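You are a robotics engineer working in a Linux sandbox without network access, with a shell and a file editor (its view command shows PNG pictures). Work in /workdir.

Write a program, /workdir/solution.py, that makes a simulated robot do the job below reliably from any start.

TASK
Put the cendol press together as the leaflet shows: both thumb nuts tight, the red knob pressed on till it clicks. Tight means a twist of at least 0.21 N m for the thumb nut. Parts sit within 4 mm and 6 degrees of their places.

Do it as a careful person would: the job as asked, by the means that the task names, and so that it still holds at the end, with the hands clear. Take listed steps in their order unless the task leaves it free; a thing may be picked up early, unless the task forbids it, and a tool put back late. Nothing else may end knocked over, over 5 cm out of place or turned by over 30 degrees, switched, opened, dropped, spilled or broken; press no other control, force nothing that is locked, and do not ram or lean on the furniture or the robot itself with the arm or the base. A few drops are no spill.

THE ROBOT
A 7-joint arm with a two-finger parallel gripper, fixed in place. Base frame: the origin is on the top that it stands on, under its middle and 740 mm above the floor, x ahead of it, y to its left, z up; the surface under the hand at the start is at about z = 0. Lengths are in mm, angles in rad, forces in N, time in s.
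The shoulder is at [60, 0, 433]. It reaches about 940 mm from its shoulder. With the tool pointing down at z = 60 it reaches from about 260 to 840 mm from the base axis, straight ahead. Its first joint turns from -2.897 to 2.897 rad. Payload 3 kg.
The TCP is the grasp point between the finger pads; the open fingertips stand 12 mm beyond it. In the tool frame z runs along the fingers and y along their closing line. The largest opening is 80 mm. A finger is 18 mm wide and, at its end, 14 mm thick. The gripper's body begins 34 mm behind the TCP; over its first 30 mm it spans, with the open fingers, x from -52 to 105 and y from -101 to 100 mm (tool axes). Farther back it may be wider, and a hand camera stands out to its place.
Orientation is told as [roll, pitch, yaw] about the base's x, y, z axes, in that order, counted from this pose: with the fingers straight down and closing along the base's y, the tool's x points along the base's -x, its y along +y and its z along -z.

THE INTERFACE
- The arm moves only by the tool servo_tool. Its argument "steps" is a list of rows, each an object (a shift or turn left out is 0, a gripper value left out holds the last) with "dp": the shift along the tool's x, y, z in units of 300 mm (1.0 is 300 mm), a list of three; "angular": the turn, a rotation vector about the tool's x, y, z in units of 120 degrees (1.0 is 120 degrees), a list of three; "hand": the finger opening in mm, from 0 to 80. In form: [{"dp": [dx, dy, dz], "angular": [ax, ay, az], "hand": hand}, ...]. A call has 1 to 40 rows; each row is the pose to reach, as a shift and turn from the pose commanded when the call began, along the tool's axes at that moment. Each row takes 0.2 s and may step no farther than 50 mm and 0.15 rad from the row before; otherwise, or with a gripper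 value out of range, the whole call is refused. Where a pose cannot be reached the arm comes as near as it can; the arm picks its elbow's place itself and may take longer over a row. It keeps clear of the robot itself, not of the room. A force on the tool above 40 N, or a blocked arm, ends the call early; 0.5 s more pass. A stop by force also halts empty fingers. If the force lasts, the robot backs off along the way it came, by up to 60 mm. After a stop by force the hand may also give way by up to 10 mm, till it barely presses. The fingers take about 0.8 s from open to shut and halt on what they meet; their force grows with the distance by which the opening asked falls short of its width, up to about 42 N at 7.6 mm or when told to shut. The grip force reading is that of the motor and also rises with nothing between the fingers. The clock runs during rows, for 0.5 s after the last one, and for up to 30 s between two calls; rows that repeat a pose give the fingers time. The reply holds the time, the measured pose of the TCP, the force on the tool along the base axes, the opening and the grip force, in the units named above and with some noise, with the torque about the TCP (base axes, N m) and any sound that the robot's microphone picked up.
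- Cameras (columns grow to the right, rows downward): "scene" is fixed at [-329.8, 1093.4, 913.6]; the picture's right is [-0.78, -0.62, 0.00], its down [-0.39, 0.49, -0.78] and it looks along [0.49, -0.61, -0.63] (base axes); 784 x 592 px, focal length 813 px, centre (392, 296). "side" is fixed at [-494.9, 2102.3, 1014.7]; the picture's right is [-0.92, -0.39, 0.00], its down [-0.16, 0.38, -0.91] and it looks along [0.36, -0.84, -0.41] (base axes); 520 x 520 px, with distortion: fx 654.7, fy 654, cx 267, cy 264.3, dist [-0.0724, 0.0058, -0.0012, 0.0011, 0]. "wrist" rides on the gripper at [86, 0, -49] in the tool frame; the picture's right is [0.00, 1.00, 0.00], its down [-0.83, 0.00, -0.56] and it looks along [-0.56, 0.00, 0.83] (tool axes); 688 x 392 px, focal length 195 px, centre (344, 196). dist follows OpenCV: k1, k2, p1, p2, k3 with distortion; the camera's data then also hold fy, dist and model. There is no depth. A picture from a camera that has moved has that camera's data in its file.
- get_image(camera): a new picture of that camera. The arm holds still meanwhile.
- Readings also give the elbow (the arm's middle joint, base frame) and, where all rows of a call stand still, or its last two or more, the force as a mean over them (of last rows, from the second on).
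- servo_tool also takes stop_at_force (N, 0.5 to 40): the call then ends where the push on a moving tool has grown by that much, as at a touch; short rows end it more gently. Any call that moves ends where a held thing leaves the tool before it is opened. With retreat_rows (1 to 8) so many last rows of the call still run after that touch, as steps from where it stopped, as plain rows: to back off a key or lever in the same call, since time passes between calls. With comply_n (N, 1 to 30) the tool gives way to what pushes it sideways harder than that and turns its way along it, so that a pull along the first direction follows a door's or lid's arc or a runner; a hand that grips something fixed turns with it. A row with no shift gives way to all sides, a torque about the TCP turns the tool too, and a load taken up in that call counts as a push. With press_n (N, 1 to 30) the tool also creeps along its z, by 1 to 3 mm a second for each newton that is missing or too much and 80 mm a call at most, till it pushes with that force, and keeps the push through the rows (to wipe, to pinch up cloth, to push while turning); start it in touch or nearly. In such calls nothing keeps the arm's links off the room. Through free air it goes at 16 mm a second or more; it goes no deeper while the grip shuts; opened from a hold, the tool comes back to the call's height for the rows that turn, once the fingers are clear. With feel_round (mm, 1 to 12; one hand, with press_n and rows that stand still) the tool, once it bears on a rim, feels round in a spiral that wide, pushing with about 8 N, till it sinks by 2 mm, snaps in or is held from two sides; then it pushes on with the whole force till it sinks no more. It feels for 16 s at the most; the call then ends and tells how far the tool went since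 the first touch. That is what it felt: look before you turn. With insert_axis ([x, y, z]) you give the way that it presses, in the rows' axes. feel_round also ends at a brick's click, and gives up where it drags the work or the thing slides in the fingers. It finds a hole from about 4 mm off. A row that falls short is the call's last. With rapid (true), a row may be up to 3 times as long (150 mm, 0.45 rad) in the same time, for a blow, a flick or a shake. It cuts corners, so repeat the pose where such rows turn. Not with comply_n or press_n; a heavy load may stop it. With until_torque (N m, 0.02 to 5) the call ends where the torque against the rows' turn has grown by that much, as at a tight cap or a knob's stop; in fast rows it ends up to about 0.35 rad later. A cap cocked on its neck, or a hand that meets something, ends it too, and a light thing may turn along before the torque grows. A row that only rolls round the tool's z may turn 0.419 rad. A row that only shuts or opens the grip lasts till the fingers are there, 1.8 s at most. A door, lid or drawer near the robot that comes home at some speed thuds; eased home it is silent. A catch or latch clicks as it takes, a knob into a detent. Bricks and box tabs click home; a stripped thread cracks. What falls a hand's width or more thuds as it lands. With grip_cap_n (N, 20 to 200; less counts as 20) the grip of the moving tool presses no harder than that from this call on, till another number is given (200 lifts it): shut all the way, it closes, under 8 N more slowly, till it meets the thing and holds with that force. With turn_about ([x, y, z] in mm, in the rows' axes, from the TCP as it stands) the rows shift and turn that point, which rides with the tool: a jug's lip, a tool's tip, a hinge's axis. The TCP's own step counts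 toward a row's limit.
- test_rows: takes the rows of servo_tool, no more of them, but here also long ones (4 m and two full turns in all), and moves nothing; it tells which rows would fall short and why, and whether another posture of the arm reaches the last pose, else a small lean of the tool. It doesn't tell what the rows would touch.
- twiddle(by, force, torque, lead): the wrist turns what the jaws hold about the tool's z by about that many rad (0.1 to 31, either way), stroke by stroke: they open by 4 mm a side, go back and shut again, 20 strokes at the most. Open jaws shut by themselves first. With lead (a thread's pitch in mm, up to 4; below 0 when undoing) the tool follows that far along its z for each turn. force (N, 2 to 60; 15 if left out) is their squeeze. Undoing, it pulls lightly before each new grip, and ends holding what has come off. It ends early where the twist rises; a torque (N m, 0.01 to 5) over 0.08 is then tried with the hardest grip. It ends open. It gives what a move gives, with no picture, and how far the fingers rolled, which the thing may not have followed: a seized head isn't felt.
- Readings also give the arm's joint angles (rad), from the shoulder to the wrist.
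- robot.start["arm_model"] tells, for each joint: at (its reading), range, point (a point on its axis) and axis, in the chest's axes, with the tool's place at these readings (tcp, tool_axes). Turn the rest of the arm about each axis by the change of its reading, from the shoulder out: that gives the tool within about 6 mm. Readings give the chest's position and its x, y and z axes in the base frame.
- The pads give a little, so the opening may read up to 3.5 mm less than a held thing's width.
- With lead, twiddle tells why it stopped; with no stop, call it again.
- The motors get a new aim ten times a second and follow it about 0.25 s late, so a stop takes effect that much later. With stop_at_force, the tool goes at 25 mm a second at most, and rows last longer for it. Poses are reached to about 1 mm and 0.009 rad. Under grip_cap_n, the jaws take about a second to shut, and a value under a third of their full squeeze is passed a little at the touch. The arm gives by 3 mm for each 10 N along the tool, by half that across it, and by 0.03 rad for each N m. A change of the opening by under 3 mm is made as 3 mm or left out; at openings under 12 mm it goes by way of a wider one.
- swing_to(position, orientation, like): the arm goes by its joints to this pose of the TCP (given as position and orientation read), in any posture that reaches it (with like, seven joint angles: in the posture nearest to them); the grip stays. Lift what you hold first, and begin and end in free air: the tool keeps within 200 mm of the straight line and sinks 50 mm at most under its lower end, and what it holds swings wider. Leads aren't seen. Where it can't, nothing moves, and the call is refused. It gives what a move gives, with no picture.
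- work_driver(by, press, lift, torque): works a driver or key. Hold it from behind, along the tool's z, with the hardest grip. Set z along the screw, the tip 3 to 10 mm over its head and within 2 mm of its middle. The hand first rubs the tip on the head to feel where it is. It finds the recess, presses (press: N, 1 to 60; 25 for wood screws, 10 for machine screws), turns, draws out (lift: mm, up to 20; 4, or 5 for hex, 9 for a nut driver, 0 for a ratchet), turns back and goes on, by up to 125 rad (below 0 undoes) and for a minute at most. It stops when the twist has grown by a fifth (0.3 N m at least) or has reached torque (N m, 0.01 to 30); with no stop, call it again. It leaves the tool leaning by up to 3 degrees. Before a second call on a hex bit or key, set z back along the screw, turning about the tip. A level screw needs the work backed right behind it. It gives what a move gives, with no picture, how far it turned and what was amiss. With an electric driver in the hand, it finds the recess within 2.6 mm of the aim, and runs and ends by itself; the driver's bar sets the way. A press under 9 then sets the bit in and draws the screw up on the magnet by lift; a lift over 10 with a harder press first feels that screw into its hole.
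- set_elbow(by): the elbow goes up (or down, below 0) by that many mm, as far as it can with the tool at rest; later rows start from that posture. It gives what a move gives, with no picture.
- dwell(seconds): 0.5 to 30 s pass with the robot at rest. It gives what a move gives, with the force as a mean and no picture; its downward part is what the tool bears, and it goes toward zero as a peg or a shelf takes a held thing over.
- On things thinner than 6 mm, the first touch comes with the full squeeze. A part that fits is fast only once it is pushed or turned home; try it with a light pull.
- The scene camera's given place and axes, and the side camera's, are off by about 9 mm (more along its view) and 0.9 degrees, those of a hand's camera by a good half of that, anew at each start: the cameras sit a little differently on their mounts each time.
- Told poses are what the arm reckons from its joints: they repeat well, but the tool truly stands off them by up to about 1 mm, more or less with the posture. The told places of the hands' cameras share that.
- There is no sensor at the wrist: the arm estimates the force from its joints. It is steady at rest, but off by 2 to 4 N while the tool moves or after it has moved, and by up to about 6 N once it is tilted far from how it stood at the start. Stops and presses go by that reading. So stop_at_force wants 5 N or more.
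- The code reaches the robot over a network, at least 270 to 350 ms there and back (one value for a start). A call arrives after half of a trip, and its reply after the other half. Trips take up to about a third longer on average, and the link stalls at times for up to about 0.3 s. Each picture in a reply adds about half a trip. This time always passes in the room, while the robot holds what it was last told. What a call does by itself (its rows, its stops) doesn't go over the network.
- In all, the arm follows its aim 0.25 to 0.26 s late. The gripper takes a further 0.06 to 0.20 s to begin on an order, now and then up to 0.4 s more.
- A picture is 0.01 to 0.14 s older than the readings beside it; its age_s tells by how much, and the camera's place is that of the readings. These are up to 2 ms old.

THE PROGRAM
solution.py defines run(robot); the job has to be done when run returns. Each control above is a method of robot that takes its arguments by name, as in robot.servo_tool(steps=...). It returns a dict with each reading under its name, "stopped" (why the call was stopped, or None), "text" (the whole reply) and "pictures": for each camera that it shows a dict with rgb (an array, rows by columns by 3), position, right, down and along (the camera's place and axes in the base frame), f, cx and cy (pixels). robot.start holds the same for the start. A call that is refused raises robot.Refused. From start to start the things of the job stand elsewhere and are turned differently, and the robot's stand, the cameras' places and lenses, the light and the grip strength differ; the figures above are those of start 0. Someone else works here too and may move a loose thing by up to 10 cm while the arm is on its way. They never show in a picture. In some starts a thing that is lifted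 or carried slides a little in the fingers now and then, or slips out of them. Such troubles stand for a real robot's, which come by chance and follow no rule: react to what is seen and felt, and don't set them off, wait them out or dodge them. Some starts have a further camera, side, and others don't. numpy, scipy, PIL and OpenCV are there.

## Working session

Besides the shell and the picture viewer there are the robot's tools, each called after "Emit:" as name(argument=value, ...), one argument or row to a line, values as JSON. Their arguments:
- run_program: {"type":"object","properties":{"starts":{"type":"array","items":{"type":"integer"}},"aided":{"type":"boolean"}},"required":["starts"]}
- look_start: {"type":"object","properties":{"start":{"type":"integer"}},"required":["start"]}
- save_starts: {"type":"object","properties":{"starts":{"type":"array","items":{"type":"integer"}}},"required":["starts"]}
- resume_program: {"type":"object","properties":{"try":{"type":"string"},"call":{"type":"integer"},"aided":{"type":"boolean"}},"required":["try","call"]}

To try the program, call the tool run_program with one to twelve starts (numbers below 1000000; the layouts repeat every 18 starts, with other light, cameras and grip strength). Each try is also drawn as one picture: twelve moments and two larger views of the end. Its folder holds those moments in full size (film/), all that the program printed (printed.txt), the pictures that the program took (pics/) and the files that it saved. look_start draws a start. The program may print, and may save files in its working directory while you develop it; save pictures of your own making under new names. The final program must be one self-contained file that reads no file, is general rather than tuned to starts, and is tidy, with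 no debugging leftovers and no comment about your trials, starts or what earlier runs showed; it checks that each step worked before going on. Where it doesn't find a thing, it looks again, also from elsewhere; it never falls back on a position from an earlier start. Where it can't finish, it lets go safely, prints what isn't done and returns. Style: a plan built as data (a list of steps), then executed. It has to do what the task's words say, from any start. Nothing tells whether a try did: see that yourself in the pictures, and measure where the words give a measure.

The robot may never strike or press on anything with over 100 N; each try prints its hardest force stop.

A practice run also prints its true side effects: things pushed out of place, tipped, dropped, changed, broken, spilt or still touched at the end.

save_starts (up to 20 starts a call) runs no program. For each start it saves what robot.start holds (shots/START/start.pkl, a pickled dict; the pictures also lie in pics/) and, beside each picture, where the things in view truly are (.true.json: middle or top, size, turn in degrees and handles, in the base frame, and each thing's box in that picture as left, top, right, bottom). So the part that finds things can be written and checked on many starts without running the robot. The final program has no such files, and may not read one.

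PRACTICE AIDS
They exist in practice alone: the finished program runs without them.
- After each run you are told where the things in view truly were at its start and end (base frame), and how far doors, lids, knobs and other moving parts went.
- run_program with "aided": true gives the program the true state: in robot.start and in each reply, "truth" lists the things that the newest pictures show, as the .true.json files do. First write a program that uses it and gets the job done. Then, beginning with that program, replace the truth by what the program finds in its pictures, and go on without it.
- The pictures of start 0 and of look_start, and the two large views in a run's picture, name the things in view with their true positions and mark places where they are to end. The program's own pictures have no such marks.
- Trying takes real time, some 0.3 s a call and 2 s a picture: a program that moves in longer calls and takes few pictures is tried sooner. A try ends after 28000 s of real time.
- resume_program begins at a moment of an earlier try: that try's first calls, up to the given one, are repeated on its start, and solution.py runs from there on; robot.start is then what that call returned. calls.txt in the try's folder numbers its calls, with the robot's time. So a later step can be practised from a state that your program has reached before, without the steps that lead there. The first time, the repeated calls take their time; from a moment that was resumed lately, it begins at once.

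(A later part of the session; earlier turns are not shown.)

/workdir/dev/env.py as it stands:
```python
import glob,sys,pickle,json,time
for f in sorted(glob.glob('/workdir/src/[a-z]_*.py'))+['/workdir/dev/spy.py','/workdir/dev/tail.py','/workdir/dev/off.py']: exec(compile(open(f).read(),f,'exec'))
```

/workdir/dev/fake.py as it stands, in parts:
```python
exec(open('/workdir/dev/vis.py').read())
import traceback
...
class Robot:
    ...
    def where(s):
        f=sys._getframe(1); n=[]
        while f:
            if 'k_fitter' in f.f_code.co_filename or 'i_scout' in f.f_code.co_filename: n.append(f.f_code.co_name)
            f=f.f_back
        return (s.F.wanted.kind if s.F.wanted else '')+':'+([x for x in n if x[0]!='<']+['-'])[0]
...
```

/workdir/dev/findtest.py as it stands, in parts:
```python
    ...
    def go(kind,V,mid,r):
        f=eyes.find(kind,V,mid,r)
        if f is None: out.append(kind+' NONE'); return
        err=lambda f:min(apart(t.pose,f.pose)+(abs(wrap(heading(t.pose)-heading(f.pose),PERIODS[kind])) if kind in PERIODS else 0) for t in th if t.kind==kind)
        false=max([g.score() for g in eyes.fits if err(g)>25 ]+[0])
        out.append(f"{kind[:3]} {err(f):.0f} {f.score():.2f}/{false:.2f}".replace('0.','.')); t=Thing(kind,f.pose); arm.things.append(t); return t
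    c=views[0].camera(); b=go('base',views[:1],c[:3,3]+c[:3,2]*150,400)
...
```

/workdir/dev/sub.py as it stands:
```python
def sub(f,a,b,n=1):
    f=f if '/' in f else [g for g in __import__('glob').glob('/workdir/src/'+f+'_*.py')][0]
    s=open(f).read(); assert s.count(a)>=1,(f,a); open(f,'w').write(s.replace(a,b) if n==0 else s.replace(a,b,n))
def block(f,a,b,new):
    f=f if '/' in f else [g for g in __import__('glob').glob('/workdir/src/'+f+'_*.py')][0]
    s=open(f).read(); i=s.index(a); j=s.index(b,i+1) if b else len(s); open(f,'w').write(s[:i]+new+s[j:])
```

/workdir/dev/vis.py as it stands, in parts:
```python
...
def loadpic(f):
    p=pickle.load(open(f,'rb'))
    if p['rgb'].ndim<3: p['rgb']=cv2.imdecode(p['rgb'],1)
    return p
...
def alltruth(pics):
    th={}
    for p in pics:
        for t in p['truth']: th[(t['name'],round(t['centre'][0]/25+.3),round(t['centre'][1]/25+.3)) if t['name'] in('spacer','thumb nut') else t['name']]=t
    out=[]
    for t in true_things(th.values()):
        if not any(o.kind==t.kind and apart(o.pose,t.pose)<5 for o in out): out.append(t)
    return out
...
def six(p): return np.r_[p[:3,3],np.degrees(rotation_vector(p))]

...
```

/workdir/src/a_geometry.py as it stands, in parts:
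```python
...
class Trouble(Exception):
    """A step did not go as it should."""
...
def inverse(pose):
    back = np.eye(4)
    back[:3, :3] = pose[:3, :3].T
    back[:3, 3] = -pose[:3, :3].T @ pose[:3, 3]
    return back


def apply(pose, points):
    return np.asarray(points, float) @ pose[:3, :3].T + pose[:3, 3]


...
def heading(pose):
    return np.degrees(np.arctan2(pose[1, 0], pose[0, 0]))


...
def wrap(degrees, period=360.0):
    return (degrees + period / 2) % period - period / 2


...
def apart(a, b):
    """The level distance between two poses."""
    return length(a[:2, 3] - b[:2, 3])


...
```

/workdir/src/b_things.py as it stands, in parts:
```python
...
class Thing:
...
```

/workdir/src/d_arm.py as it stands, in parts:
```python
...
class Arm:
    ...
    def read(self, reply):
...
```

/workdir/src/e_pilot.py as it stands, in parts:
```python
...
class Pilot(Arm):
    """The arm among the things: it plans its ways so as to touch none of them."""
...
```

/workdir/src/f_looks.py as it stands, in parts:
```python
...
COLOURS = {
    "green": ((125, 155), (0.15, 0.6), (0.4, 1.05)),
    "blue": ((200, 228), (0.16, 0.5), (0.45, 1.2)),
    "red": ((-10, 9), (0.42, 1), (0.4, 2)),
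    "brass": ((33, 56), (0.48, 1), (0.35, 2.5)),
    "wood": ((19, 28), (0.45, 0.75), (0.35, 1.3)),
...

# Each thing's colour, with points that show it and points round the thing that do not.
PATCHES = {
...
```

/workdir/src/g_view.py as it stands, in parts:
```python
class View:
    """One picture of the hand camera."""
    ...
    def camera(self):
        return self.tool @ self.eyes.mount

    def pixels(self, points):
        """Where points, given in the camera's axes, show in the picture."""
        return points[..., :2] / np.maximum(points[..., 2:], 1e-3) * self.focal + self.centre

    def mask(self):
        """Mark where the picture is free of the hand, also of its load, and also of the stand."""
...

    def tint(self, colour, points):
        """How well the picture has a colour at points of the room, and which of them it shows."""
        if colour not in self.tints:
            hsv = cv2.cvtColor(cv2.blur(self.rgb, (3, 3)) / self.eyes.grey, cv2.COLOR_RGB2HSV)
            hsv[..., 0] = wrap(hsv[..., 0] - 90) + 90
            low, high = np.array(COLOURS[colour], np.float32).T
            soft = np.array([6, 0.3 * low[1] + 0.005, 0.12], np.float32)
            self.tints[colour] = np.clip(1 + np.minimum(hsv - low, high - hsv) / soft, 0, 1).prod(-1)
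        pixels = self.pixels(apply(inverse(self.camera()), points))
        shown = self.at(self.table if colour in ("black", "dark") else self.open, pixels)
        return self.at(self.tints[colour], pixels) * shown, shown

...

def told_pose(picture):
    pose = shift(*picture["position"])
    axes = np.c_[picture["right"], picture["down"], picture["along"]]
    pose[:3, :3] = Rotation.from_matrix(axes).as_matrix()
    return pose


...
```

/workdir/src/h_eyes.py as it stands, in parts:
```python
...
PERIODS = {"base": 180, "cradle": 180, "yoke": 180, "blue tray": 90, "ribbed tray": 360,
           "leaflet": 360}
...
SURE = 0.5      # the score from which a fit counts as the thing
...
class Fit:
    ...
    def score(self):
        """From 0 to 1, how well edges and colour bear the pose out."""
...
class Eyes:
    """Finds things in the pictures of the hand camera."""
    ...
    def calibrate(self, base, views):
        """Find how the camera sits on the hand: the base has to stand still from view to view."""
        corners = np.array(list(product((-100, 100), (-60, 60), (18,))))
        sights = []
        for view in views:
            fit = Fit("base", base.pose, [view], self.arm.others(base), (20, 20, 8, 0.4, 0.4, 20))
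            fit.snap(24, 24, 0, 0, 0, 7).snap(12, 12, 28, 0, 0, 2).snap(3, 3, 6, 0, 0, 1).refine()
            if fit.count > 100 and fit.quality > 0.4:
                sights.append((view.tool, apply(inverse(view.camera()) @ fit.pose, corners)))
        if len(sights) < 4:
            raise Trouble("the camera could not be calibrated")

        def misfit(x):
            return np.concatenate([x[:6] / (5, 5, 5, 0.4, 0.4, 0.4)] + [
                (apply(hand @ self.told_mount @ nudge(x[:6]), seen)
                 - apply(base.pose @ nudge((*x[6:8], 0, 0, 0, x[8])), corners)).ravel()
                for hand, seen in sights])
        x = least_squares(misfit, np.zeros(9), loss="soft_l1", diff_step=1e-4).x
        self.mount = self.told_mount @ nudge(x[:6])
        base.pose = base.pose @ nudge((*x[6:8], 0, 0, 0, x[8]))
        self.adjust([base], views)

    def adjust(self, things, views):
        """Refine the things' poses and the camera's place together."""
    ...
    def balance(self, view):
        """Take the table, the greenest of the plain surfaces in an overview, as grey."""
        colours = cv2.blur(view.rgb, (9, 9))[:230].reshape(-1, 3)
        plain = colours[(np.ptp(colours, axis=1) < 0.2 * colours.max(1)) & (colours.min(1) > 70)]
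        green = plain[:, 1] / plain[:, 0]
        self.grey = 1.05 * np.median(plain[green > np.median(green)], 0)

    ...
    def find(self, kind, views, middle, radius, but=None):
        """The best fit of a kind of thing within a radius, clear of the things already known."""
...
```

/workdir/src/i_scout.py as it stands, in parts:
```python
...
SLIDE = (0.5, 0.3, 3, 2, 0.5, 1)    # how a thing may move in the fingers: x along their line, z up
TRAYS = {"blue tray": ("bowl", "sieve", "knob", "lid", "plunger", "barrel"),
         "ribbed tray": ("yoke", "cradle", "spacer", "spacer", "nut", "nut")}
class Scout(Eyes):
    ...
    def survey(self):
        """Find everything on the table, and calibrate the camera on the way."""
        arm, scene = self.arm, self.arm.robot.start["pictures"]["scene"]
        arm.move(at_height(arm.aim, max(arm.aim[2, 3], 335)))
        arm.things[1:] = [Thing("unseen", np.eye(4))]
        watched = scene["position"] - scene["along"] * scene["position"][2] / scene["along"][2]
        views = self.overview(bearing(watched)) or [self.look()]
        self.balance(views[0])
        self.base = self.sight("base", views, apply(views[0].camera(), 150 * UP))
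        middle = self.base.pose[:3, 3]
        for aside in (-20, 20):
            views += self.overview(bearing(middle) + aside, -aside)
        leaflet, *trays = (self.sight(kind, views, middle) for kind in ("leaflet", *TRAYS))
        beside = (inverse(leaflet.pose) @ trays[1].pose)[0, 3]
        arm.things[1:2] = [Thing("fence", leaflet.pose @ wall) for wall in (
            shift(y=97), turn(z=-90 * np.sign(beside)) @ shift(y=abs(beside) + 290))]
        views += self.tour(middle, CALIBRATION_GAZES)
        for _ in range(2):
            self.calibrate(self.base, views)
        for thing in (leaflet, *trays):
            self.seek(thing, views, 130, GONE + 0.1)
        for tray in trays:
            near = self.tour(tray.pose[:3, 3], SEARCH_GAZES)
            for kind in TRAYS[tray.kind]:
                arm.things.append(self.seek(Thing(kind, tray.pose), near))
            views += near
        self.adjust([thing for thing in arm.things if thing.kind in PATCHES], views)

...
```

View /workdir/v/a.png

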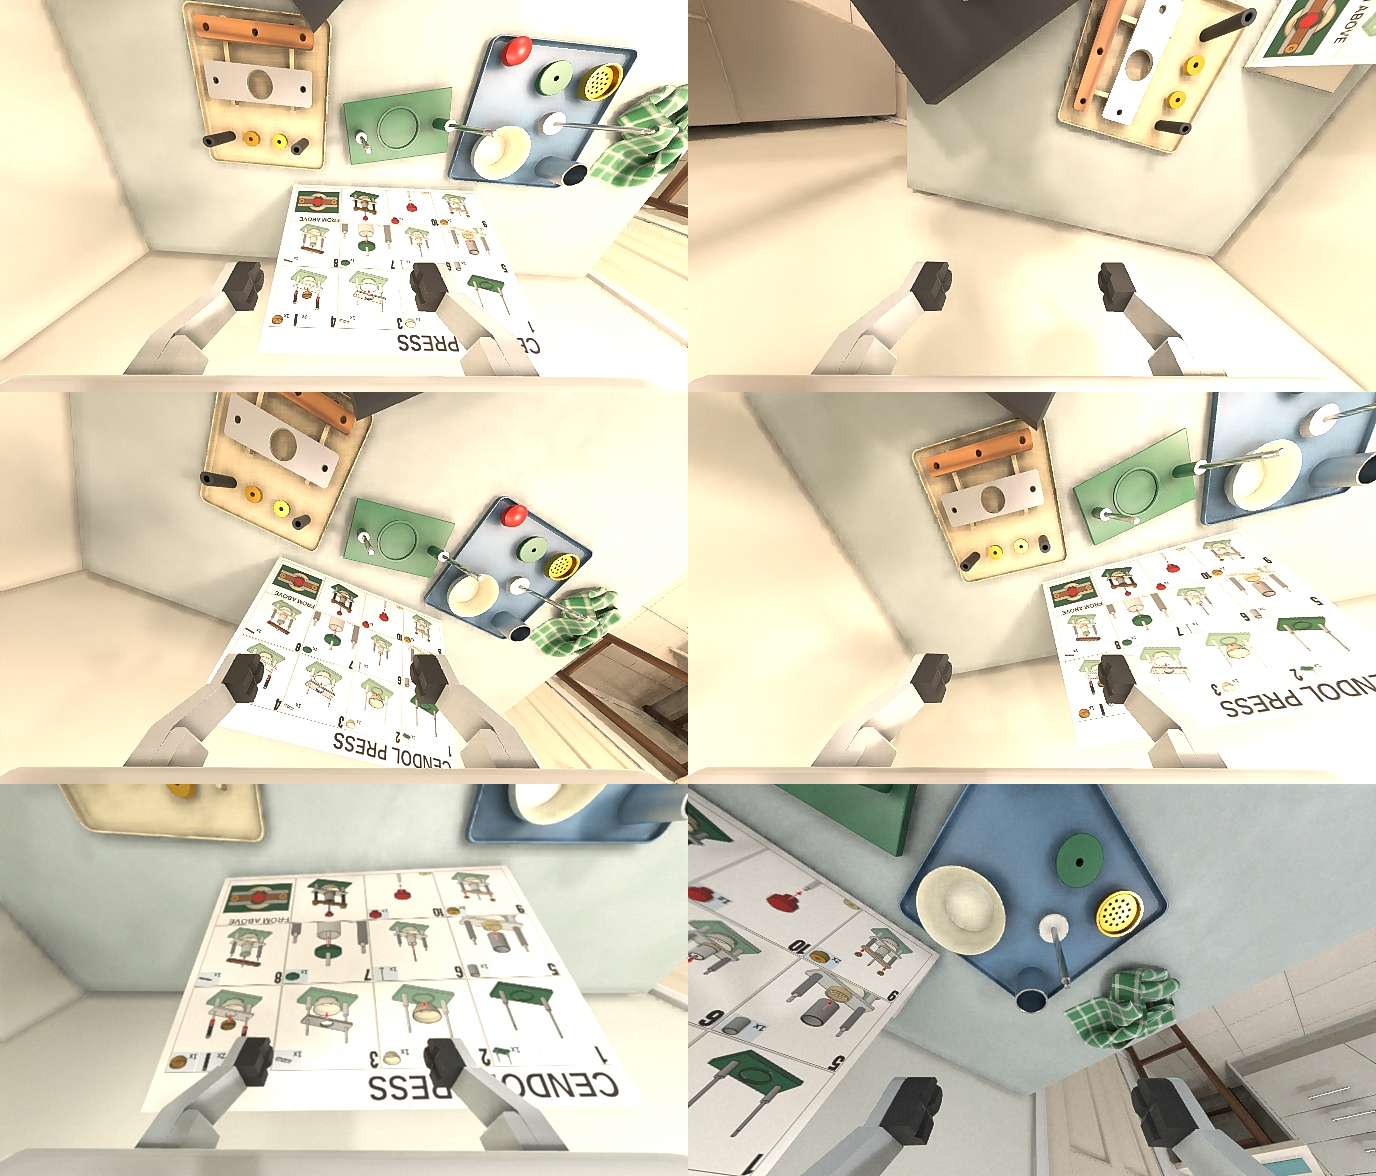

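```bash
cd /workdir && ls runs/066_start82 | head -30 | tr '\n' ' '; cat dev/tail.py dev/off.py dev/two.sh dev/sub.py; for d in runs/059* runs/060* runs/066*; do echo -n "$d:$(ls $d/*survey*.pkl | wc -l) "; done; sed -n 1,200p src/e_pilot.py
```

```text
003_survey_tour.pkl 005_survey_tour.pkl 007_survey_tour.pkl 009_survey_tour.pkl 011_survey_tour.pkl 013_survey_tour.pkl 015_survey_tour.pkl 017_survey_tour.pkl 020_survey_tour.pkl 022_survey_tour.pkl 024_survey_tour.pkl 026_survey_tour.pkl 028_survey_tour.pkl 030_survey_tour.pkl 034_bowl_approach.pkl 036_bowl_approach.pkl 039_bowl_approach.pkl 041_bowl_shut_on.pkl 045_bowl_fit.pkl 050_bowl_side_views.pkl 052_bowl_side_views.pkl 056_bowl_thread.pkl 060_bowl_set_aside.pkl 069_bowl_tour.pkl 071_bowl_tour.pkl 073_bowl_tour.pkl 076_bowl_tour.pkl 081_bowl_tour.pkl 085_bowl_approach.pkl 087_bowl_approach.pkl _run=run
def run(robot):
    import sys,traceback
    spy=Spy(robot); look=Eyes.look; build=Fitter.build; cur={'k':'survey','old':[]}
    def look2(self):
        f=sys._getframe(1)
        while f.f_code.co_name.startswith('<'): f=f.f_back
        a=self.arm; spy.tag=cur['k']+'_'+f.f_code.co_name
        spy.extra=dict(mount=self.mount,told=self.told_mount,grey=getattr(self,'grey',None),hold=a.hold,held=a.things.index(a.held) if a.held else None,things=[(t.kind,t.pose,t.seat) for t in a.things])
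        v=look(self)
        for t in spy.truth or []:
            k=NAMES.get(t['name'],t['name']); c=np.array(t['centre']); same=[o for o in cur['old'] if o[0]==k]
            if len(same)<(2 if k in('nut','spacer') else 1) and all(length(o[1]-c)>5 for o in same): cur['old'].append([k,c]); continue
            o=min(same,key=lambda o:length(o[1]-c))
            if length(o[1]-c)>3:
                if k!=cur['k'] or not a.held: spy.note('MOVED',k,o[1],c,'tilt',t['tilt'])
                if len(same)>1: o=[q for q in same if not any(length(q[1]-u['centre'])<3 for u in spy.truth if u is not t)]; o=min(o or same,key=lambda o:length(o[1]-c))
                o[1]=c
        return v
    def build2(self,step):
        cur['k']=step.kind; spy.note('STEP',step.kind,step.x,'cpu',round(_time.process_time())); return build(self,step)
    Eyes.look=look2; Fitter.build=build2
    import builtins
    globals()['print']=lambda *a:(builtins.print('>>',*a,file=spy.log),'is in place' in str(a[0]) or 'has clicked' in str(a[0]) or 'test slip' in str(a[0]) or builtins.print(*a))
    try: _run(spy)
    except Exception: print(traceback.format_exc()[-700:])
import json,glob
def layout(s):
    th={}
    for f in glob.glob(f'/workdir/shots/{s}/pics/*.true.json'):
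        for t in json.load(open(f))['things']: th[(t['name'],tuple(t['centre']))]=t
    things=true_things(th.values())+[Thing('stand',np.eye(4))]
    if not any(t.kind=='ribbed tray' for t in things):
        things.append(Thing('ribbed tray',[t for t in things if t.kind=='cradle'][0].pose@shift(0,22,-19)))
    return things
def one(things,k): return [t for t in things if t.kind==k][0]
#!/bin/bash
# two.sh script args... : splits args over two processes
export OMP_NUM_THREADS=1 OPENBLAS_NUM_THREADS=1
s=$1; shift; n=$(( ($#+1)/2 )); a=("$@")
python3 $s "${a[@]:0:n}" > /tmp/1 2>&1 & python3 $s "${a[@]:n}" > /tmp/2 2>&1; wait; cat /tmp/1 /tmp/2
def sub(f,a,b,n=1):
    f=f if '/' in f else [g for g in __import__('glob').glob('/workdir/src/'+f+'_*.py')][0]
    s=open(f).read(); assert s.count(a)>=1,(f,a); open(f,'w').write(s.replace(a,b) if n==0 else s.replace(a,b,n))
def block(f,a,b,new):
    f=f if '/' in f else [g for g in __import__('glob').glob('/workdir/src/'+f+'_*.py')][0]
    s=open(f).read(); i=s.index(a); j=s.index(b,i+1) if b else len(s); open(f,'w').write(s[:i]+new+s[j:])
runs/059_start54:14 runs/059_start55:17 runs/059_start56:14 runs/059_start57:14 runs/059_start58:14 runs/059_start59:14 runs/059_start60:14 runs/059_start61:14 runs/060_start62:14 runs/060_start63:14 runs/060_start64:14 runs/060_start65:14 runs/060_start66:14 runs/060_start67:14 runs/060_start68:14 runs/060_start69:14 runs/060_start70:14 runs/060_start71:14 runs/066_start82:14 runs/066_start83:14 runs/066_start84:14 runs/066_start85:14 runs/066_start86:14 runs/066_start87:14 runs/066_start88:14 runs/066_start89:14 def tool(yaw=0.0, tilt=0.0, roll=0.0):
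    """Fingers down, turned about the vertical, then tipped toward the camera or sideways."""
    return turn(z=yaw) @ DOWN @ turn(y=tilt) @ turn(x=roll)


def bearing(point):
    return np.degrees(np.arctan2(point[1] - SHOULDER[1], point[0] - SHOULDER[0]))


def posture_near(pose, joints):
    """The easy posture nearest to the joints that reaches a pose, leaned out if need be."""
    found, strain = map(np.concatenate, zip(postures(pose), postures(leaned_out(pose))))
    return found[np.argmin(strain + 3 * ((found - joints) ** 2).sum(1))] if len(found) else None


@dataclass
class Way:
    """Poses that the hand passes through, from free air down to its work."""
    cost: float
    poses: list
    opening: int
    shut: float                 # the fingers' opening at their work
    joints: np.ndarray = None   # the posture to begin in


class Pilot(Arm):
    """The arm among the things: it plans its ways so as to touch none of them."""

    def __init__(self, robot):
        super().__init__(robot)
        self.things = [Thing("stand", np.eye(4))]
        self.held = None
        self.hold = None    # the held thing's pose in the tool's axes
        self.tried = []     # poses at which the hand has worked without success

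    def others(self, *but):
        return [thing for thing in self.things if thing is not self.held and thing not in but]

    def hand_gap(self, pose, opening, things, load=False, within=30.0):
        """The gap between the hand, with its load if asked, and the things."""
        points = hand_skin(opening)
        if load and self.held:
            points = np.vstack([points, apply(self.hold, skin(self.held.kind))])
        gap = clearance(apply(pose, points), things, within=within)
        tips = [apply(inverse(pose) @ thing.pose, TIPS[thing.kind]) for thing in things
                if thing.kind in TIPS and apart(pose, thing.pose) < 260]
        if tips and gap > 0:
            tips = np.vstack(tips)
            gap = min(gap, *(solid.distance(tips).min() - 4 for solid in hand_solids(opening)))
        return gap

    def wrist_gap(self, joints):
        links = Linkage(joints)
        return min(clearance(links.spheres(), self.others(), links.RADII), links.own_gap(),
                   shoulder_gaps(apply(forward(joints), hand_skin(0)), links.axes[1]).min())

    def gap(self, joints):
        return min(self.hand_gap(forward(joints), round(self.width), self.others(), load=True),
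                   self.wrist_gap(joints))

    def after(self, joints, poses):
        """The posture that going straight through the poses leads to; None if the arm cannot."""
        ends, strain = servoed(joints[None], [forward(joints)] + poses)
        return ends[0] if strain[0] < 20 else None

    def can_pass(self, poses):
        """Whether the arm has the reach and the room to go straight through the poses."""
        ends = [self.after(self.joints, poses[:count + 1]) for count in range(len(poses))]
        return (all(end is not None and self.wrist_gap(end) > 10 for end in ends)
                and self.room([self.aim] + poses, self.width, load=True) > 6)

    def aloft(self, joints):
        """The posture straight above this one that first has room for a swing."""
        best = self.gap(joints), joints
        for rise in range(30, 270, 30):
            pose = shift(z=rise) @ forward(joints)
            risen = [end for end in (self.after(joints, [via]) for via in (leaned_out(pose), pose))
                     if end is not None] if best[0] < 25 else []
            if not risen or self.gap(risen[0]) < min(best[0], 1):
                break
            best = max(best, (self.gap(risen[0]), risen[0]), key=lambda pair: pair[0])
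        return best[1]

    def routes(self, goal, detours):
        """Chains of postures from here to the goal, the shortest first."""
        def ways_out(joints):
            pose = forward(joints)
            out = (pose[:3, 3] - SHOULDER) * (1, 1, 0)
            lane = shift(*(unit(out) * np.clip(length(out), 380, 480) - out))
            ways = [[]]
            for level in (250, 400, 330):
                high = shift(z=max(level - pose[2, 3], 0)) @ pose
                above, aside = (posture_near(via, joints) for via in (high, lane @ high))
                ways += [[above], [aside], [above, aside]]
            for detour in detours:
                beside = posture_near(shift(*detour) @ pose, joints)
                ways += [[beside], [beside, aside]]
            return [way for way in ways if all(posture is not None for posture in way)]
        routes = [np.array([self.joints, *first, *last[::-1], goal])
                  for first, last in product(ways_out(self.joints), ways_out(goal))]
        return sorted(routes, key=lambda route: (abs(np.diff(route, axis=0)).max(1) + 0.2).sum())

    def clear_route(self, goal):
        wanted = np.clip(min(self.gap(self.joints), self.gap(goal)) - 3, 2, 22)

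        @lru_cache(maxsize=None)
        def least_gap(a, b):
            count = int(abs(np.subtract(a, b)).max() / 0.07) + 2
            least = np.inf
            for i in sorted(range(1, count), key=lambda i: i * 0.618 % 1):
                least = min(least, self.gap(np.add(a, np.subtract(b, a) * i / count)))
                if least < wanted / 2:
                    break
            return least
        for detours in ([], ring(130, 0, 8)):
            for gap, route in product((wanted, wanted / 2), self.routes(goal, detours)):
                if all(least_gap(tuple(a), tuple(b)) >= gap for a, b in zip(route, route[1:])):
                    return route
        raise Trouble("the arm has no clear way")

    def cross(self, start, end):
        """Swing between postures: in halves if it is far or refused, a refused bit by the servo."""
        span = abs(end - start).max()
        try:
            if span < 1.4:
                return self.swing(end)
        except self.robot.Refused:
            if span < 0.2:
                return self.after(self.joints, [forward(end)]) is not None and self.move(forward(end))
        return self.cross(start, (start + end) / 2) and self.cross((start + end) / 2, end)

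    def travel(self, joints):
        """Up into free air, across by the joints, and straight down to the posture."""
        clear = self.aloft(self.joints)
        if clear is not self.joints:
            self.go(forward(clear))
        above = self.aloft(joints)
        route = self.clear_route(above)
        if not all(map(self.cross, route, route[1:])):
            raise self.interruption()
        if above is not joints:
            self.go(forward(joints))

    def room(self, poses, opening, *but, load=False, pace=20):
        """The least gap that the hand leaves to the things as it goes straight from pose to pose."""
        least, things = np.inf, self.others(*but)
        for pose in poses[-1:] + path(poses[::-1], pace, 8):
            least = min(least, self.hand_gap(pose, round(opening), things, load, 14))
            if least < 0:
                return least
        return self.room(poses, opening, *but, load=load, pace=5) if least < 6 < pace else least

    def ease(self, poses):
        """The best posture for passing through the poses, and what it costs the arm."""
        starts = postures(poses[0])[0][:240:3]
        ends, costs = servoed(starts, poses)
        costs += 0.25 * abs(starts - self.joints).max(1)
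        best, least = None, np.inf
        for i in np.argsort(costs)[:16:4]:
            gap = min(map(self.wrist_gap, (starts[i], ends[i]))) if costs[i] < least else 0
            if gap > 6 and costs[i] + 30 / gap - 1 < least:
                best, least = starts[i], costs[i] + 30 / gap - 1
        return best, least

    def choose(self, ways, *but, margin=1.0):
        """The way that leaves the hand most room and costs the arm least, or None."""
        def crowding(poses, opening):
            room = self.room(poses, opening, *but)
            return 8 / room if room > margin else np.inf

        def bound(way):
            steps = (motion(inverse(pose) @ way.poses[-1]) for pose in self.tried)
            return (way.cost + crowding(way.poses[-1:], way.opening)
                    + 2 * sum(length(step) < 20 for step in steps))
        best, least = None, np.inf
        for cost, way in sorted(((bound(way), way) for way in ways), key=lambda pair: pair[0]):
            if cost >= least:
                break
            way.joints, strain = self.ease(way.poses)
            if cost + strain < least:
                cost += (max(crowding(way.poses, way.opening), crowding(way.poses[-1:], way.shut))
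                         - crowding(way.poses[-1:], way.opening))
                if cost + strain < least:
                    best, least = way, cost + strain
        return best and replace(best, cost=least)

    def gaze(self, point, distance, yaw, tilt):
        """Bring the camera before a point, about as asked; false if there is no room for that."""
        sight = CAMERA + distance * apply(turn(y=-21), UP)
        for limit, more_yaw, more_tilt in product((3, 6), (0, 30, -30), (0, 10, -10, 20, -20)):
            pose = (shift(*point) @ tool(bearing(point) + yaw + more_yaw, tilt + more_tilt)
                    @ shift(*-sight))
            if self.hand_gap(pose, round(self.width), self.others(), load=True) > 24:
                joints, cost = self.ease([pose])
                if cost < limit:
                    self.travel(joints)
                    return True
        return False
```

```bash
cd /workdir && cat > dev/gaintest.py <<'EOF'
exec(open('/workdir/dev/vis.py').read())
import os
for arg in sys.argv[1:]:
    s=int(arg); target=float(os.environ.get('T',0))
    d=[d for r in ('059','060','066','068') for d in glob.glob(f'/workdir/runs/{r}_start{s}')][-1]
    pics=[loadpic(f) for f in sorted(glob.glob(d+'/*survey*.pkl'))]
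    if len(pics)!=14: print(s,'skipped'); continue
    th=alltruth(pics)
    class R: start=dict(pics[0]['reading'],pictures={'wrist':pics[0]})
    arm=Pilot(R); eyes=Eyes(arm); eyes.told_mount=eyes.mount=pics[0]['told']
    gain=target/pics[-1]['grey'][1]*1.05 if target else 1
    views=[View(dict(p,rgb=np.clip(p['rgb']*gain,0,255).round()),eyes) for p in pics]
    eyes.balance(views[0]); out=[]
    def go(kind,V,mid,r,lim=SURE):
        f=eyes.find(kind,V,mid,r); ts=[t for t in th if t.kind==kind]
        err=lambda f:min(apart(t.pose,f.pose)+(abs(wrap(heading(t.pose)-heading(f.pose),PERIODS[kind])) if kind in PERIODS else 0) for t in ts)
        if f is None or err(f)>25:
            out.append(kind[:3]+(' NONE' if f is None else f' WRONG{f.score():.2f}')); t=[t for t in ts if t not in arm.things][0]; arm.things.append(t); return t
        false=max([g.score() for g in eyes.fits if err(g)>25 ]+[0])
        if f.score()<lim+.1 or false>lim-.1 or os.environ.get('V'): out.append(f"{kind[:3]} {err(f):.0f} {f.score():.2f}/{false:.2f}".replace('0.','.')+'!'*bool(f.score()<lim))
        t=Thing(kind,f.pose); arm.things.append(t); return t
    c=views[0].camera(); b=go('base',views[:1],c[:3,3]+c[:3,2]*150,420,.35)
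    for k in ('leaflet','blue tray','ribbed tray'): go(k,views[:3],b.pose[:3,3],420,.35)
    try: eyes.calibrate(b,views[:8]); eyes.calibrate(b,views[:8])
    except Trouble: out.append('NOCAL'); eyes.mount=pics[-1]['mount']
    for v in views: v.mask()
    for k in ('bowl','sieve','knob','lid','plunger','barrel'): go(k,views[8:11],one(arm.things,'blue tray').pose[:3,3],280)
    for k in ('yoke','cradle','spacer','spacer','nut','nut'): go(k,views[11:],one(arm.things,'ribbed tray').pose[:3,3],280)
    print(s,f'g{gain:.1f}',(eyes.grey/gain/pics[-1]['grey']).round(2),'|'.join(out),f"cal{abs(six(inverse(pics[-1]['mount'])@eyes.mount))[:3].max():.1f}",flush=True)
EOF
time T=0 dev/two.sh dev/gaintest.py 54 56 57 58 59 60 61 62 63 64 65 66 67 68 69 70 71 82; time T=250 dev/two.sh dev/gaintest.py 54 56 57 58 59 60 61 62 63 64 65 66 67 68 69 70 71 82
```

```text
54 g1.0 [1. 1. 1.]  cal0.0
56 g1.0 [1. 1. 1.]  cal0.0
57 g1.0 [1. 1. 1.]  cal0.0
58 g1.0 [1. 1. 1.]  cal0.0
59 g1.0 [1. 1. 1.]  cal0.0
60 g1.0 [1. 1. 1.]  cal0.0
61 g1.0 [1. 1. 1.] lea 9 .37/.18|rib 9 .43/.21 cal0.0
62 g1.0 [1. 1. 1.] lea 7 .59/.50 cal0.0
63 g1.0 [1. 1. 1.] lea 7 .60/.27 cal0.0
64 g1.0 [1. 1. 1.]  cal0.0
65 g1.0 [1. 1. 1.]  cal0.0
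66 g1.0 [1. 1. 1.]  cal0.0
67 g1.0 [1. 1. 1.]  cal0.0
68 g1.0 [1. 1. 1.] bar 0 .60/.15 cal0.0
69 g1.0 [1. 1. 1.]  cal0.0
70 g1.0 [1. 1. 1.] rib 9 .59/.25|kno 0 .57/.02|plu 1 .58/.10|bar 1 .58/.21 cal0.0
71 g1.0 [1. 1. 1.]  cal0.0
82 g1.0 [1. 1. 1.]  cal0.0
54 g1.6 [0.97 0.97 0.97] lea WRONG0.07|rib WRONG0.24|bow NONE|plu WRONG0.05 cal0.2
56 g1.7 [0.96 0.96 0.96] lea 13 .34/.18!|rib WRONG0.26|bow NONE|sie 1 .53/.07|kno 1 .60/.05|plu 1 .58/.15|nut 1 .39/.01! cal0.2
57 g1.9 [0.96 0.95 0.94] lea 4 .42/.13|rib WRONG0.15|bow NONE|nut 2 .46/.00! cal0.1
58 g1.7 [0.96 0.95 0.95] lea WRONG0.19|bow 7 .06/.00!|plu WRONG0.10 cal0.0
59 g1.7 [0.93 0.93 0.92] bow 14 .03/.02! cal0.0
60 g2.1 [0.96 0.96 0.96] lea WRONG0.09|rib WRONG0.27|bow NONE|kno 1 .57/.07|plu WRONG0.08|nut 0 .55/.01 cal0.1
61 g1.4 [0.96 0.95 0.94] lea 16 .40/.12|rib 9 .42/.21 cal0.0
62 g1.6 [0.95 1.02 1.02] bas WRONG0.10|lea NONE|bow NONE|plu WRONG0.00|cra WRONG0.06|nut 1 .50/.01 cal0.1
63 g1.9 [0.97 0.96 0.95] lea WRONG0.31|bow NONE cal0.0
64 g1.9 [0.97 0.97 0.95] lea WRONG0.07|bow NONE|plu WRONG0.04 cal0.0
65 g1.4 [0.92 0.91 0.89]  cal0.0
66 g1.9 [0.95 0.93 0.92] lea 10 .46/.25|bow 1 .36/.03! cal0.3
67 g1.6 [0.97 0.97 0.97] lea WRONG0.05|rib WRONG0.35|bow 14 .04/.00!|sie 0 .59/.09|plu WRONG0.08|nut 1 .59/.01 cal0.1
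68 g2.1 [0.95 0.94 0.94] lea 5 .35/.19!|rib WRONG0.10|bow NONE|sie 2 .44/.06!|kno 0 .60/.02|plu 0 .42/.15!|bar 0 .51/.17|nut 1 .48/.01! cal0.2
69 g1.8 [0.98 0.98 0.98] lea WRONG0.06|rib WRONG0.03|bow NONE|sie 0 .58/.14|kno 1 .60/.02|plu WRONG0.07|nut 0 .39/.00! cal0.1
70 g1.6 [1.   0.99 0.99] lea 5 .37/.27|bow 0 .31/.03!|sie 1 .49/.09!|kno 0 .58/.03|plu 1 .41/.05!|bar 1 .59/.21 cal0.1
71 g1.6 [0.94 0.94 0.93] lea WRONG0.07|rib 13 .36/.06|bow NONE|kno 1 .59/.04|plu WRONG0.08 cal0.1
82 g1.8 [0.98 0.98 0.98] lea 10 .41/.18|rib 9 .44/.05|bow 1 .34/.07!|sie 2 .56/.10|plu 0 .52/.08 cal0.1
real	0m57.439s
user	1m50.875s
sys	0m1.166s

real	0m57.776s
user	1m52.725s
sys	0m0.777s
```

```bash
cd /workdir && python3 - <<'EOF'
exec(open('dev/sub.py').read())
block('g','''    def tint(self, colour, points):''','''        pixels = self.pixels(apply(inverse(self.camera()), points))''','''    def tint(self, colour, points):
        """How well the picture has a colour at points of the room, and which of them it shows."""
        if colour not in self.tints:
            self.tints[colour] = likeness(cv2.blur(self.rgb, (3, 3)), self.eyes.grey, colour)
''')
sub('g','''def told_pose(picture):''','''def likeness(rgb, grey, colour):
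    """From 0 to 1, how well each pixel has a colour. An overexposed channel may truly be any brighter."""
    low, high = np.array(COLOURS[colour], np.float32).T
    typical = cv2.cvtColor((low + high)[None, None] / 2 % 360, cv2.COLOR_HSV2RGB) * grey
    rgb = np.where(rgb > GLARE, typical * (rgb / typical).max(-1, keepdims=True), rgb)
    hsv = cv2.cvtColor(rgb / grey, cv2.COLOR_RGB2HSV)
    hsv[..., 0] = wrap(hsv[..., 0] - 90) + 90
    soft = np.array([6, 0.3 * low[1] + 0.005, 0.12], np.float32)
    return np.clip(1 + np.minimum(hsv - low, high - hsv) / soft, 0, 1).prod(-1)


def told_pose(picture):''')
sub('f','''# Each thing's colour, with''','''GLARE = 249     # the value from which a channel counts as overexposed

# Each thing's colour, with''')
s=open('src/f_looks.py').read().replace('}\n\nGLARE','}\nGLARE'); open('src/f_looks.py','w').write(s)
EOF
time T=250 dev/two.sh dev/gaintest.py 54 56 57 58 59 60 61 62 63 64 65 66 67 68 69 70 71 82;  T=220 dev/two.sh dev/gaintest.py 54 56 57 58 59 60 61 62 63 64 65 66 67 68 69 70 71 82; T=85 dev/two.sh dev/gaintest.py 54 56 57 58 59 60 61 62 63 64 65 66 67 68 69 70 71 82
```

```text
54 g1.6 [0.97 0.97 0.97]  cal0.2
56 g1.7 [0.96 0.96 0.96] lea 13 .34/.18!|rib WRONG0.26|sie 1 .52/.08|kno 1 .59/.05|plu 1 .58/.15|nut 1 .39/.01! cal0.2
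57 g1.9 [0.96 0.95 0.94] lea 4 .42/.13|nut 2 .48/.00! cal0.1
58 g1.7 [0.96 0.95 0.95]  cal0.0
59 g1.7 [0.93 0.93 0.92]  cal0.0
60 g2.1 [0.96 0.96 0.96] lea WRONG0.22|kno 1 .55/.04|nut 0 .59/.00 cal0.1
61 g1.4 [0.96 0.95 0.94] lea 16 .40/.12|rib 9 .43/.21 cal0.0
62 g1.6 [0.95 1.02 1.02] bas WRONG0.10 cal0.1
63 g1.9 [0.97 0.96 0.95] lea WRONG0.31 cal0.0
64 g1.9 [0.97 0.97 0.95]  cal0.0
65 g1.4 [0.92 0.91 0.89]  cal0.0
66 g1.9 [0.95 0.93 0.92] lea 10 .46/.25|kno 1 .59/.02 cal0.3
67 g1.6 [0.97 0.97 0.97] sie 1 .60/.09 cal0.1
68 g2.1 [0.95 0.94 0.94] lea 5 .35/.19!|sie 2 .44/.08!|kno 0 .59/.06|plu 0 .42/.15!|bar 0 .51/.17|nut 1 .50/.01! cal0.2
69 g1.8 [0.98 0.98 0.98] lea WRONG0.16|sie 0 .57/.13|kno 1 .59/.02|nut 0 .44/.00! cal0.1
70 g1.6 [1.   0.99 0.99] lea 5 .44/.33|sie 1 .50/.09|kno 0 .58/.03|plu 1 .49/.08!|bar 1 .59/.21 cal0.1
71 g1.6 [0.94 0.94 0.93] lea 9 .37/.18|rib 13 .39/.15|kno 1 .57/.04 cal0.1
82 g1.8 [0.98 0.98 0.98] lea 10 .44/.24|sie 2 .55/.13|kno 1 .59/.05|plu 0 .55/.10 cal0.1
54 g1.4 [1. 1. 1.]  cal0.2
56 g1.5 [0.98 0.98 0.98] lea 13 .40/.17|rib 7 .44/.07|sie 0 .58/.09|nut 0 .42/.02! cal0.0
57 g1.6 [0.98 0.98 0.97] nut 1 .53/.01 cal0.1
58 g1.5 [0.99 0.99 0.99]  cal0.0
59 g1.5 [0.99 0.99 0.99]  cal0.0
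60 g1.8 [0.98 0.98 0.97] kno 0 .59/.04 cal0.0
61 g1.2 [1. 1. 1.] lea 16 .41/.22|blu 13 .44/.12|rib 9 .43/.20 cal0.0
62 g1.4 [1.01 1.01 1.01] lea 6 .53/.44 cal0.0
63 g1.7 [0.98 0.98 0.98]  cal0.0
64 g1.7 [1. 1. 1.]  cal0.0
65 g1.2 [1. 1. 1.]  cal0.0
66 g1.7 [1. 1. 1.]  cal0.2
67 g1.5 [1. 1. 1.]  cal0.0
68 g1.8 [0.99 0.99 0.99] lea 5 .45/.15|sie 1 .46/.10!|plu 0 .53/.12|bar 0 .58/.15|nut 1 .52/.01 cal0.1
69 g1.5 [0.99 0.99 0.99] nut 0 .50/.01 cal0.1
70 g1.4 [1. 1. 1.] sie 1 .54/.10|kno 0 .58/.03|plu 1 .56/.01|bar 1 .59/.21 cal0.0
71 g1.4 [0.98 0.99 0.99] lea 9 .42/.13|kno 1 .58/.04 cal0.0
82 g1.6 [1. 1. 1.] sie 2 .60/.09|kno 1 .60/.06 cal0.1
54 g0.5 [1.01 1.01 1.01]  cal0.0
56 g0.6 [1.02 1.02 1.02]  cal0.0
57 g0.6 [1.04 1.04 1.05] lea 2 .59/.44 cal0.0
58 g0.6 [1.03 1.03 1.03]  cal0.0
59 g0.6 [1.04 1.03 1.04]  cal0.0
60 g0.7 [1.04 1.04 1.05]  cal0.0
61 g0.5 [1.04 1.04 1.04] lea 9 .36/.18|blu 14 .45/.12|rib 9 .42/.21 cal0.0
62 g0.5 [1.02 1.02 1.02] lea 6 .56/.44 cal0.0
63 g0.6 [1.03 1.03 1.03]  cal0.0
64 g0.7 [1.01 1.01 1.01]  cal0.0
65 g0.5 [1.03 1.03 1.03]  cal0.0
66 g0.6 [1.03 1.03 1.03]  cal0.0
67 g0.6 [1.02 1.02 1.02]  cal0.0
68 g0.7 [1.05 1.05 1.05]  cal0.0
69 g0.6 [1.03 1.02 1.03]  cal0.0
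70 g0.5 [1.01 1.01 1.01] kno 0 .57/.02|lid 1 .59/.25|plu 1 .56/.09|bar 1 .56/.20 cal0.0
71 g0.5 [1.07 1.07 1.07] lea 9 .45/.18 cal0.0
82 g0.6 [1.01 1.01 1.02]  cal0.0
real	1m12.170s
user	2m18.964s
sys	0m1.187s
```

```bash
cd /workdir && python3 - <<'EOF'
exec(open('dev/sub.py').read())
sub('h','''        """Find how the camera sits on the hand: the base has to stand still from view to view."""''',
'''        """Find how the camera sits on the hand: the base has to stand still from view to view.
        Tells how many of the views served for that."""''')
sub('h','''        if len(sights) < 4:
            raise Trouble("the camera could not be calibrated")
''','''        if not sights:
            return 0
''')
sub('h','''        self.adjust([base], views)
''','''        if len(sights) > 3:
            self.adjust([base], views)
        return len(sights)
''')
sub('i','''        leaflet, *trays = (self.sight''','''        self.calibrate(self.base, views)
        leaflet, *trays = (self.sight''')
sub('i','''        for _ in range(2):
            self.calibrate(self.base, views)
''','''        self.calibrate(self.base, views)
        if self.calibrate(self.base, views) < 4:
            raise Trouble("the camera could not be calibrated")
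''')
sub('dev/gaintest.py',"    for k in ('leaflet','blue","    eyes.calibrate(b,views[:3])\n    for k in ('leaflet','blue")
EOF
S="54 56 57 58 59 60 61 62 63 64 65 66 67 68 69 70 71 82 83 84 85 86 87 88 89"; V=1 T=0 dev/two.sh dev/gaintest.py $S | cut -d'|' -f1-4;  T=250 dev/two.sh dev/gaintest.py $S
```

```text
54 g1.0 [1. 1. 1.] bas 8 .70/.00|lea 13 .68/.00|blu 17 .72/.00|rib 9 .70/.00
56 g1.0 [1. 1. 1.] bas 3 .72/.00|lea 3 .59/.25|blu 5 .69/.00|rib 5 .65/.00
57 g1.0 [1. 1. 1.] bas 4 .80/.00|lea 6 .54/.21|blu 5 .75/.00|rib 1 .79/.00
58 g1.0 [1. 1. 1.] bas 2 .84/.00|lea 4 .60/.00|blu 7 .66/.00|rib 2 .75/.00
59 g1.0 [1. 1. 1.] bas 9 .83/.00|lea 9 .69/.00|blu 10 .78/.00|rib 6 .72/.00
60 g1.0 [1. 1. 1.] bas 8 .86/.00|lea 7 .63/.00|blu 6 .70/.00|rib 4 .74/.00
61 g1.0 [1. 1. 1.] bas 4 .58/.11|lea 19 .53/.23|blu 8 .62/.00|rib 12 .63/.00
62 g1.0 [1. 1. 1.] bas 5 .77/.00|lea 8 .62/.00|blu 8 .74/.00|rib 4 .75/.00
63 g1.0 [1. 1. 1.] bas 2 .71/.00|lea 5 .58/.23|blu 4 .75/.00|rib 4 .62/.00
64 g1.0 [1. 1. 1.] bas 3 .76/.00|lea 7 .70/.00|blu 7 .71/.00|rib 5 .72/.00
65 g1.0 [1. 1. 1.] bas 6 .87/.00|lea 6 .60/.23|blu 4 .75/.00|rib 5 .84/.00
66 g1.0 [1. 1. 1.] bas 6 .63/.00|lea 9 .61/.00|blu 9 .68/.00|rib 9 .59/.19
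67 g1.0 [1. 1. 1.] bas 4 .71/.00|lea 3 .63/.00|blu 4 .66/.00|rib 2 .70/.00
68 g1.0 [1. 1. 1.] bas 3 .68/.00|lea 9 .60/.16|blu 9 .77/.00|rib 11 .64/.00
69 g1.0 [1. 1. 1.] bas 6 .70/.00|lea 5 .62/.00|blu 7 .76/.00|rib 4 .69/.00
70 g1.0 [1. 1. 1.] bas 6 .53/.14|lea 10 .60/.00|blu 11 .63/.00|rib 9 .68/.00
71 g1.0 [1. 1. 1.] bas 6 .76/.00|lea 7 .61/.00|blu 13 .65/.00|rib 4 .68/.00
82 g1.0 [1. 1. 1.] bas 5 .61/.00|lea 23 .49/.19|blu 19 .64/.00|rib 13 .60/.00
83 g1.0 [1. 1. 1.] bas 7 .78/.00|lea 1 .62/.00|blu 3 .78/.00|rib 5 .69/.00
84 g1.0 [1. 1. 1.] bas 7 .66/.00|lea 24 .58/.27|blu 24 .64/.00|rib 25 .70/.00
85 g1.0 [1. 1. 1.] bas 7 .79/.00|lea 11 .65/.00|blu 11 .70/.00|rib 12 .72/.00
86 g1.0 [1. 1. 1.] bas 4 .67/.00|lea 11 .59/.16|blu 8 .78/.00|rib 10 .74/.00
87 g1.0 [1. 1. 1.] bas 10 .77/.00|lea 2 .60/.00|blu 3 .77/.00|rib 3 .69/.00
88 g1.0 [1. 1. 1.] bas 4 .66/.00|lea 5 .61/.00|blu 7 .67/.00|rib 2 .73/.00
89 g1.0 [1. 1. 1.] bas 7 .72/.00|lea 2 .64/.00|blu 4 .66/.00|rib 4 .74/.00
54 g1.6 [0.97 0.97 0.97] lea WRONG0.25 cal0.2
56 g1.7 [0.96 0.96 0.96] lea WRONG0.22|sie 1 .51/.11|kno 1 .59/.04|plu 1 .58/.13|nut 0 .39/.00! cal0.2
57 g1.9 [0.96 0.95 0.94] lea 2 .43/.18|rib WRONG0.08|nut 2 .48/.00! cal0.1
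58 g1.7 [0.96 0.95 0.95]  cal0.0
59 g1.7 [0.93 0.93 0.92]  cal0.0
60 g2.1 [0.96 0.96 0.96] lea WRONG0.23|kno 1 .55/.06|plu 0 .60/.15|nut 0 .59/.01 cal0.1
61 g1.4 [0.96 0.95 0.94]  cal0.0
62 g1.6 [0.95 1.02 1.02] bas WRONG0.10|lea 8 .56/.29 cal0.1
63 g1.9 [0.97 0.96 0.95] lea 9 .32/.16! cal0.0
64 g1.9 [0.97 0.97 0.95]  cal0.0
65 g1.4 [0.92 0.91 0.89]  cal0.0
66 g1.9 [0.95 0.93 0.92] kno 1 .59/.05 cal0.3
67 g1.6 [0.97 0.97 0.97] lea 15 .36/.17|sie 0 .59/.07 cal0.1
68 g2.1 [0.95 0.94 0.94] lea 14 .36/.14|sie 3 .44/.11!|kno 0 .59/.06|plu 1 .44/.12!|bar 0 .48/.18!|nut 1 .51/.02 cal0.2
69 g1.8 [0.98 0.98 0.98] lea WRONG0.21|sie 0 .57/.12|kno 1 .59/.02|nut 0 .44/.01! cal0.1
70 g1.6 [1.   0.99 0.99] sie 1 .48/.09!|kno 0 .58/.04|plu 1 .52/.07|bar 1 .59/.22 cal0.1
71 g1.6 [0.94 0.94 0.93] kno 1 .57/.03 cal0.1
82 g1.8 [0.98 0.98 0.98] lea WRONG0.38|sie 2 .55/.09|kno 1 .59/.05|plu 0 .57/.10|bar 0 .56/.27 cal0.1
83 g1.8 [0.96 0.97 0.98] nut 1 .55/.00 cal0.0
84 g1.5 [0.97 0.96 0.96] lea WRONG0.42|blu WRONG0.65|rib WRONG0.58|nut 1 .59/.02 cal0.2
85 g1.5 [0.97 0.97 0.97] lea 16 .54/.27 cal0.0
86 g1.6 [0.92 0.93 0.93] nut 1 .57/.02 cal0.1
87 g1.6 [0.88 0.87 0.86]  cal0.0
88 g1.7 [0.98 0.98 0.98] sie 3 .53/.13|kno 1 .56/.05|plu 1 .54/.05 cal0.1
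89 g1.8 [0.91 0.92 0.91] nut 1 .59/.01 cal0.1
```

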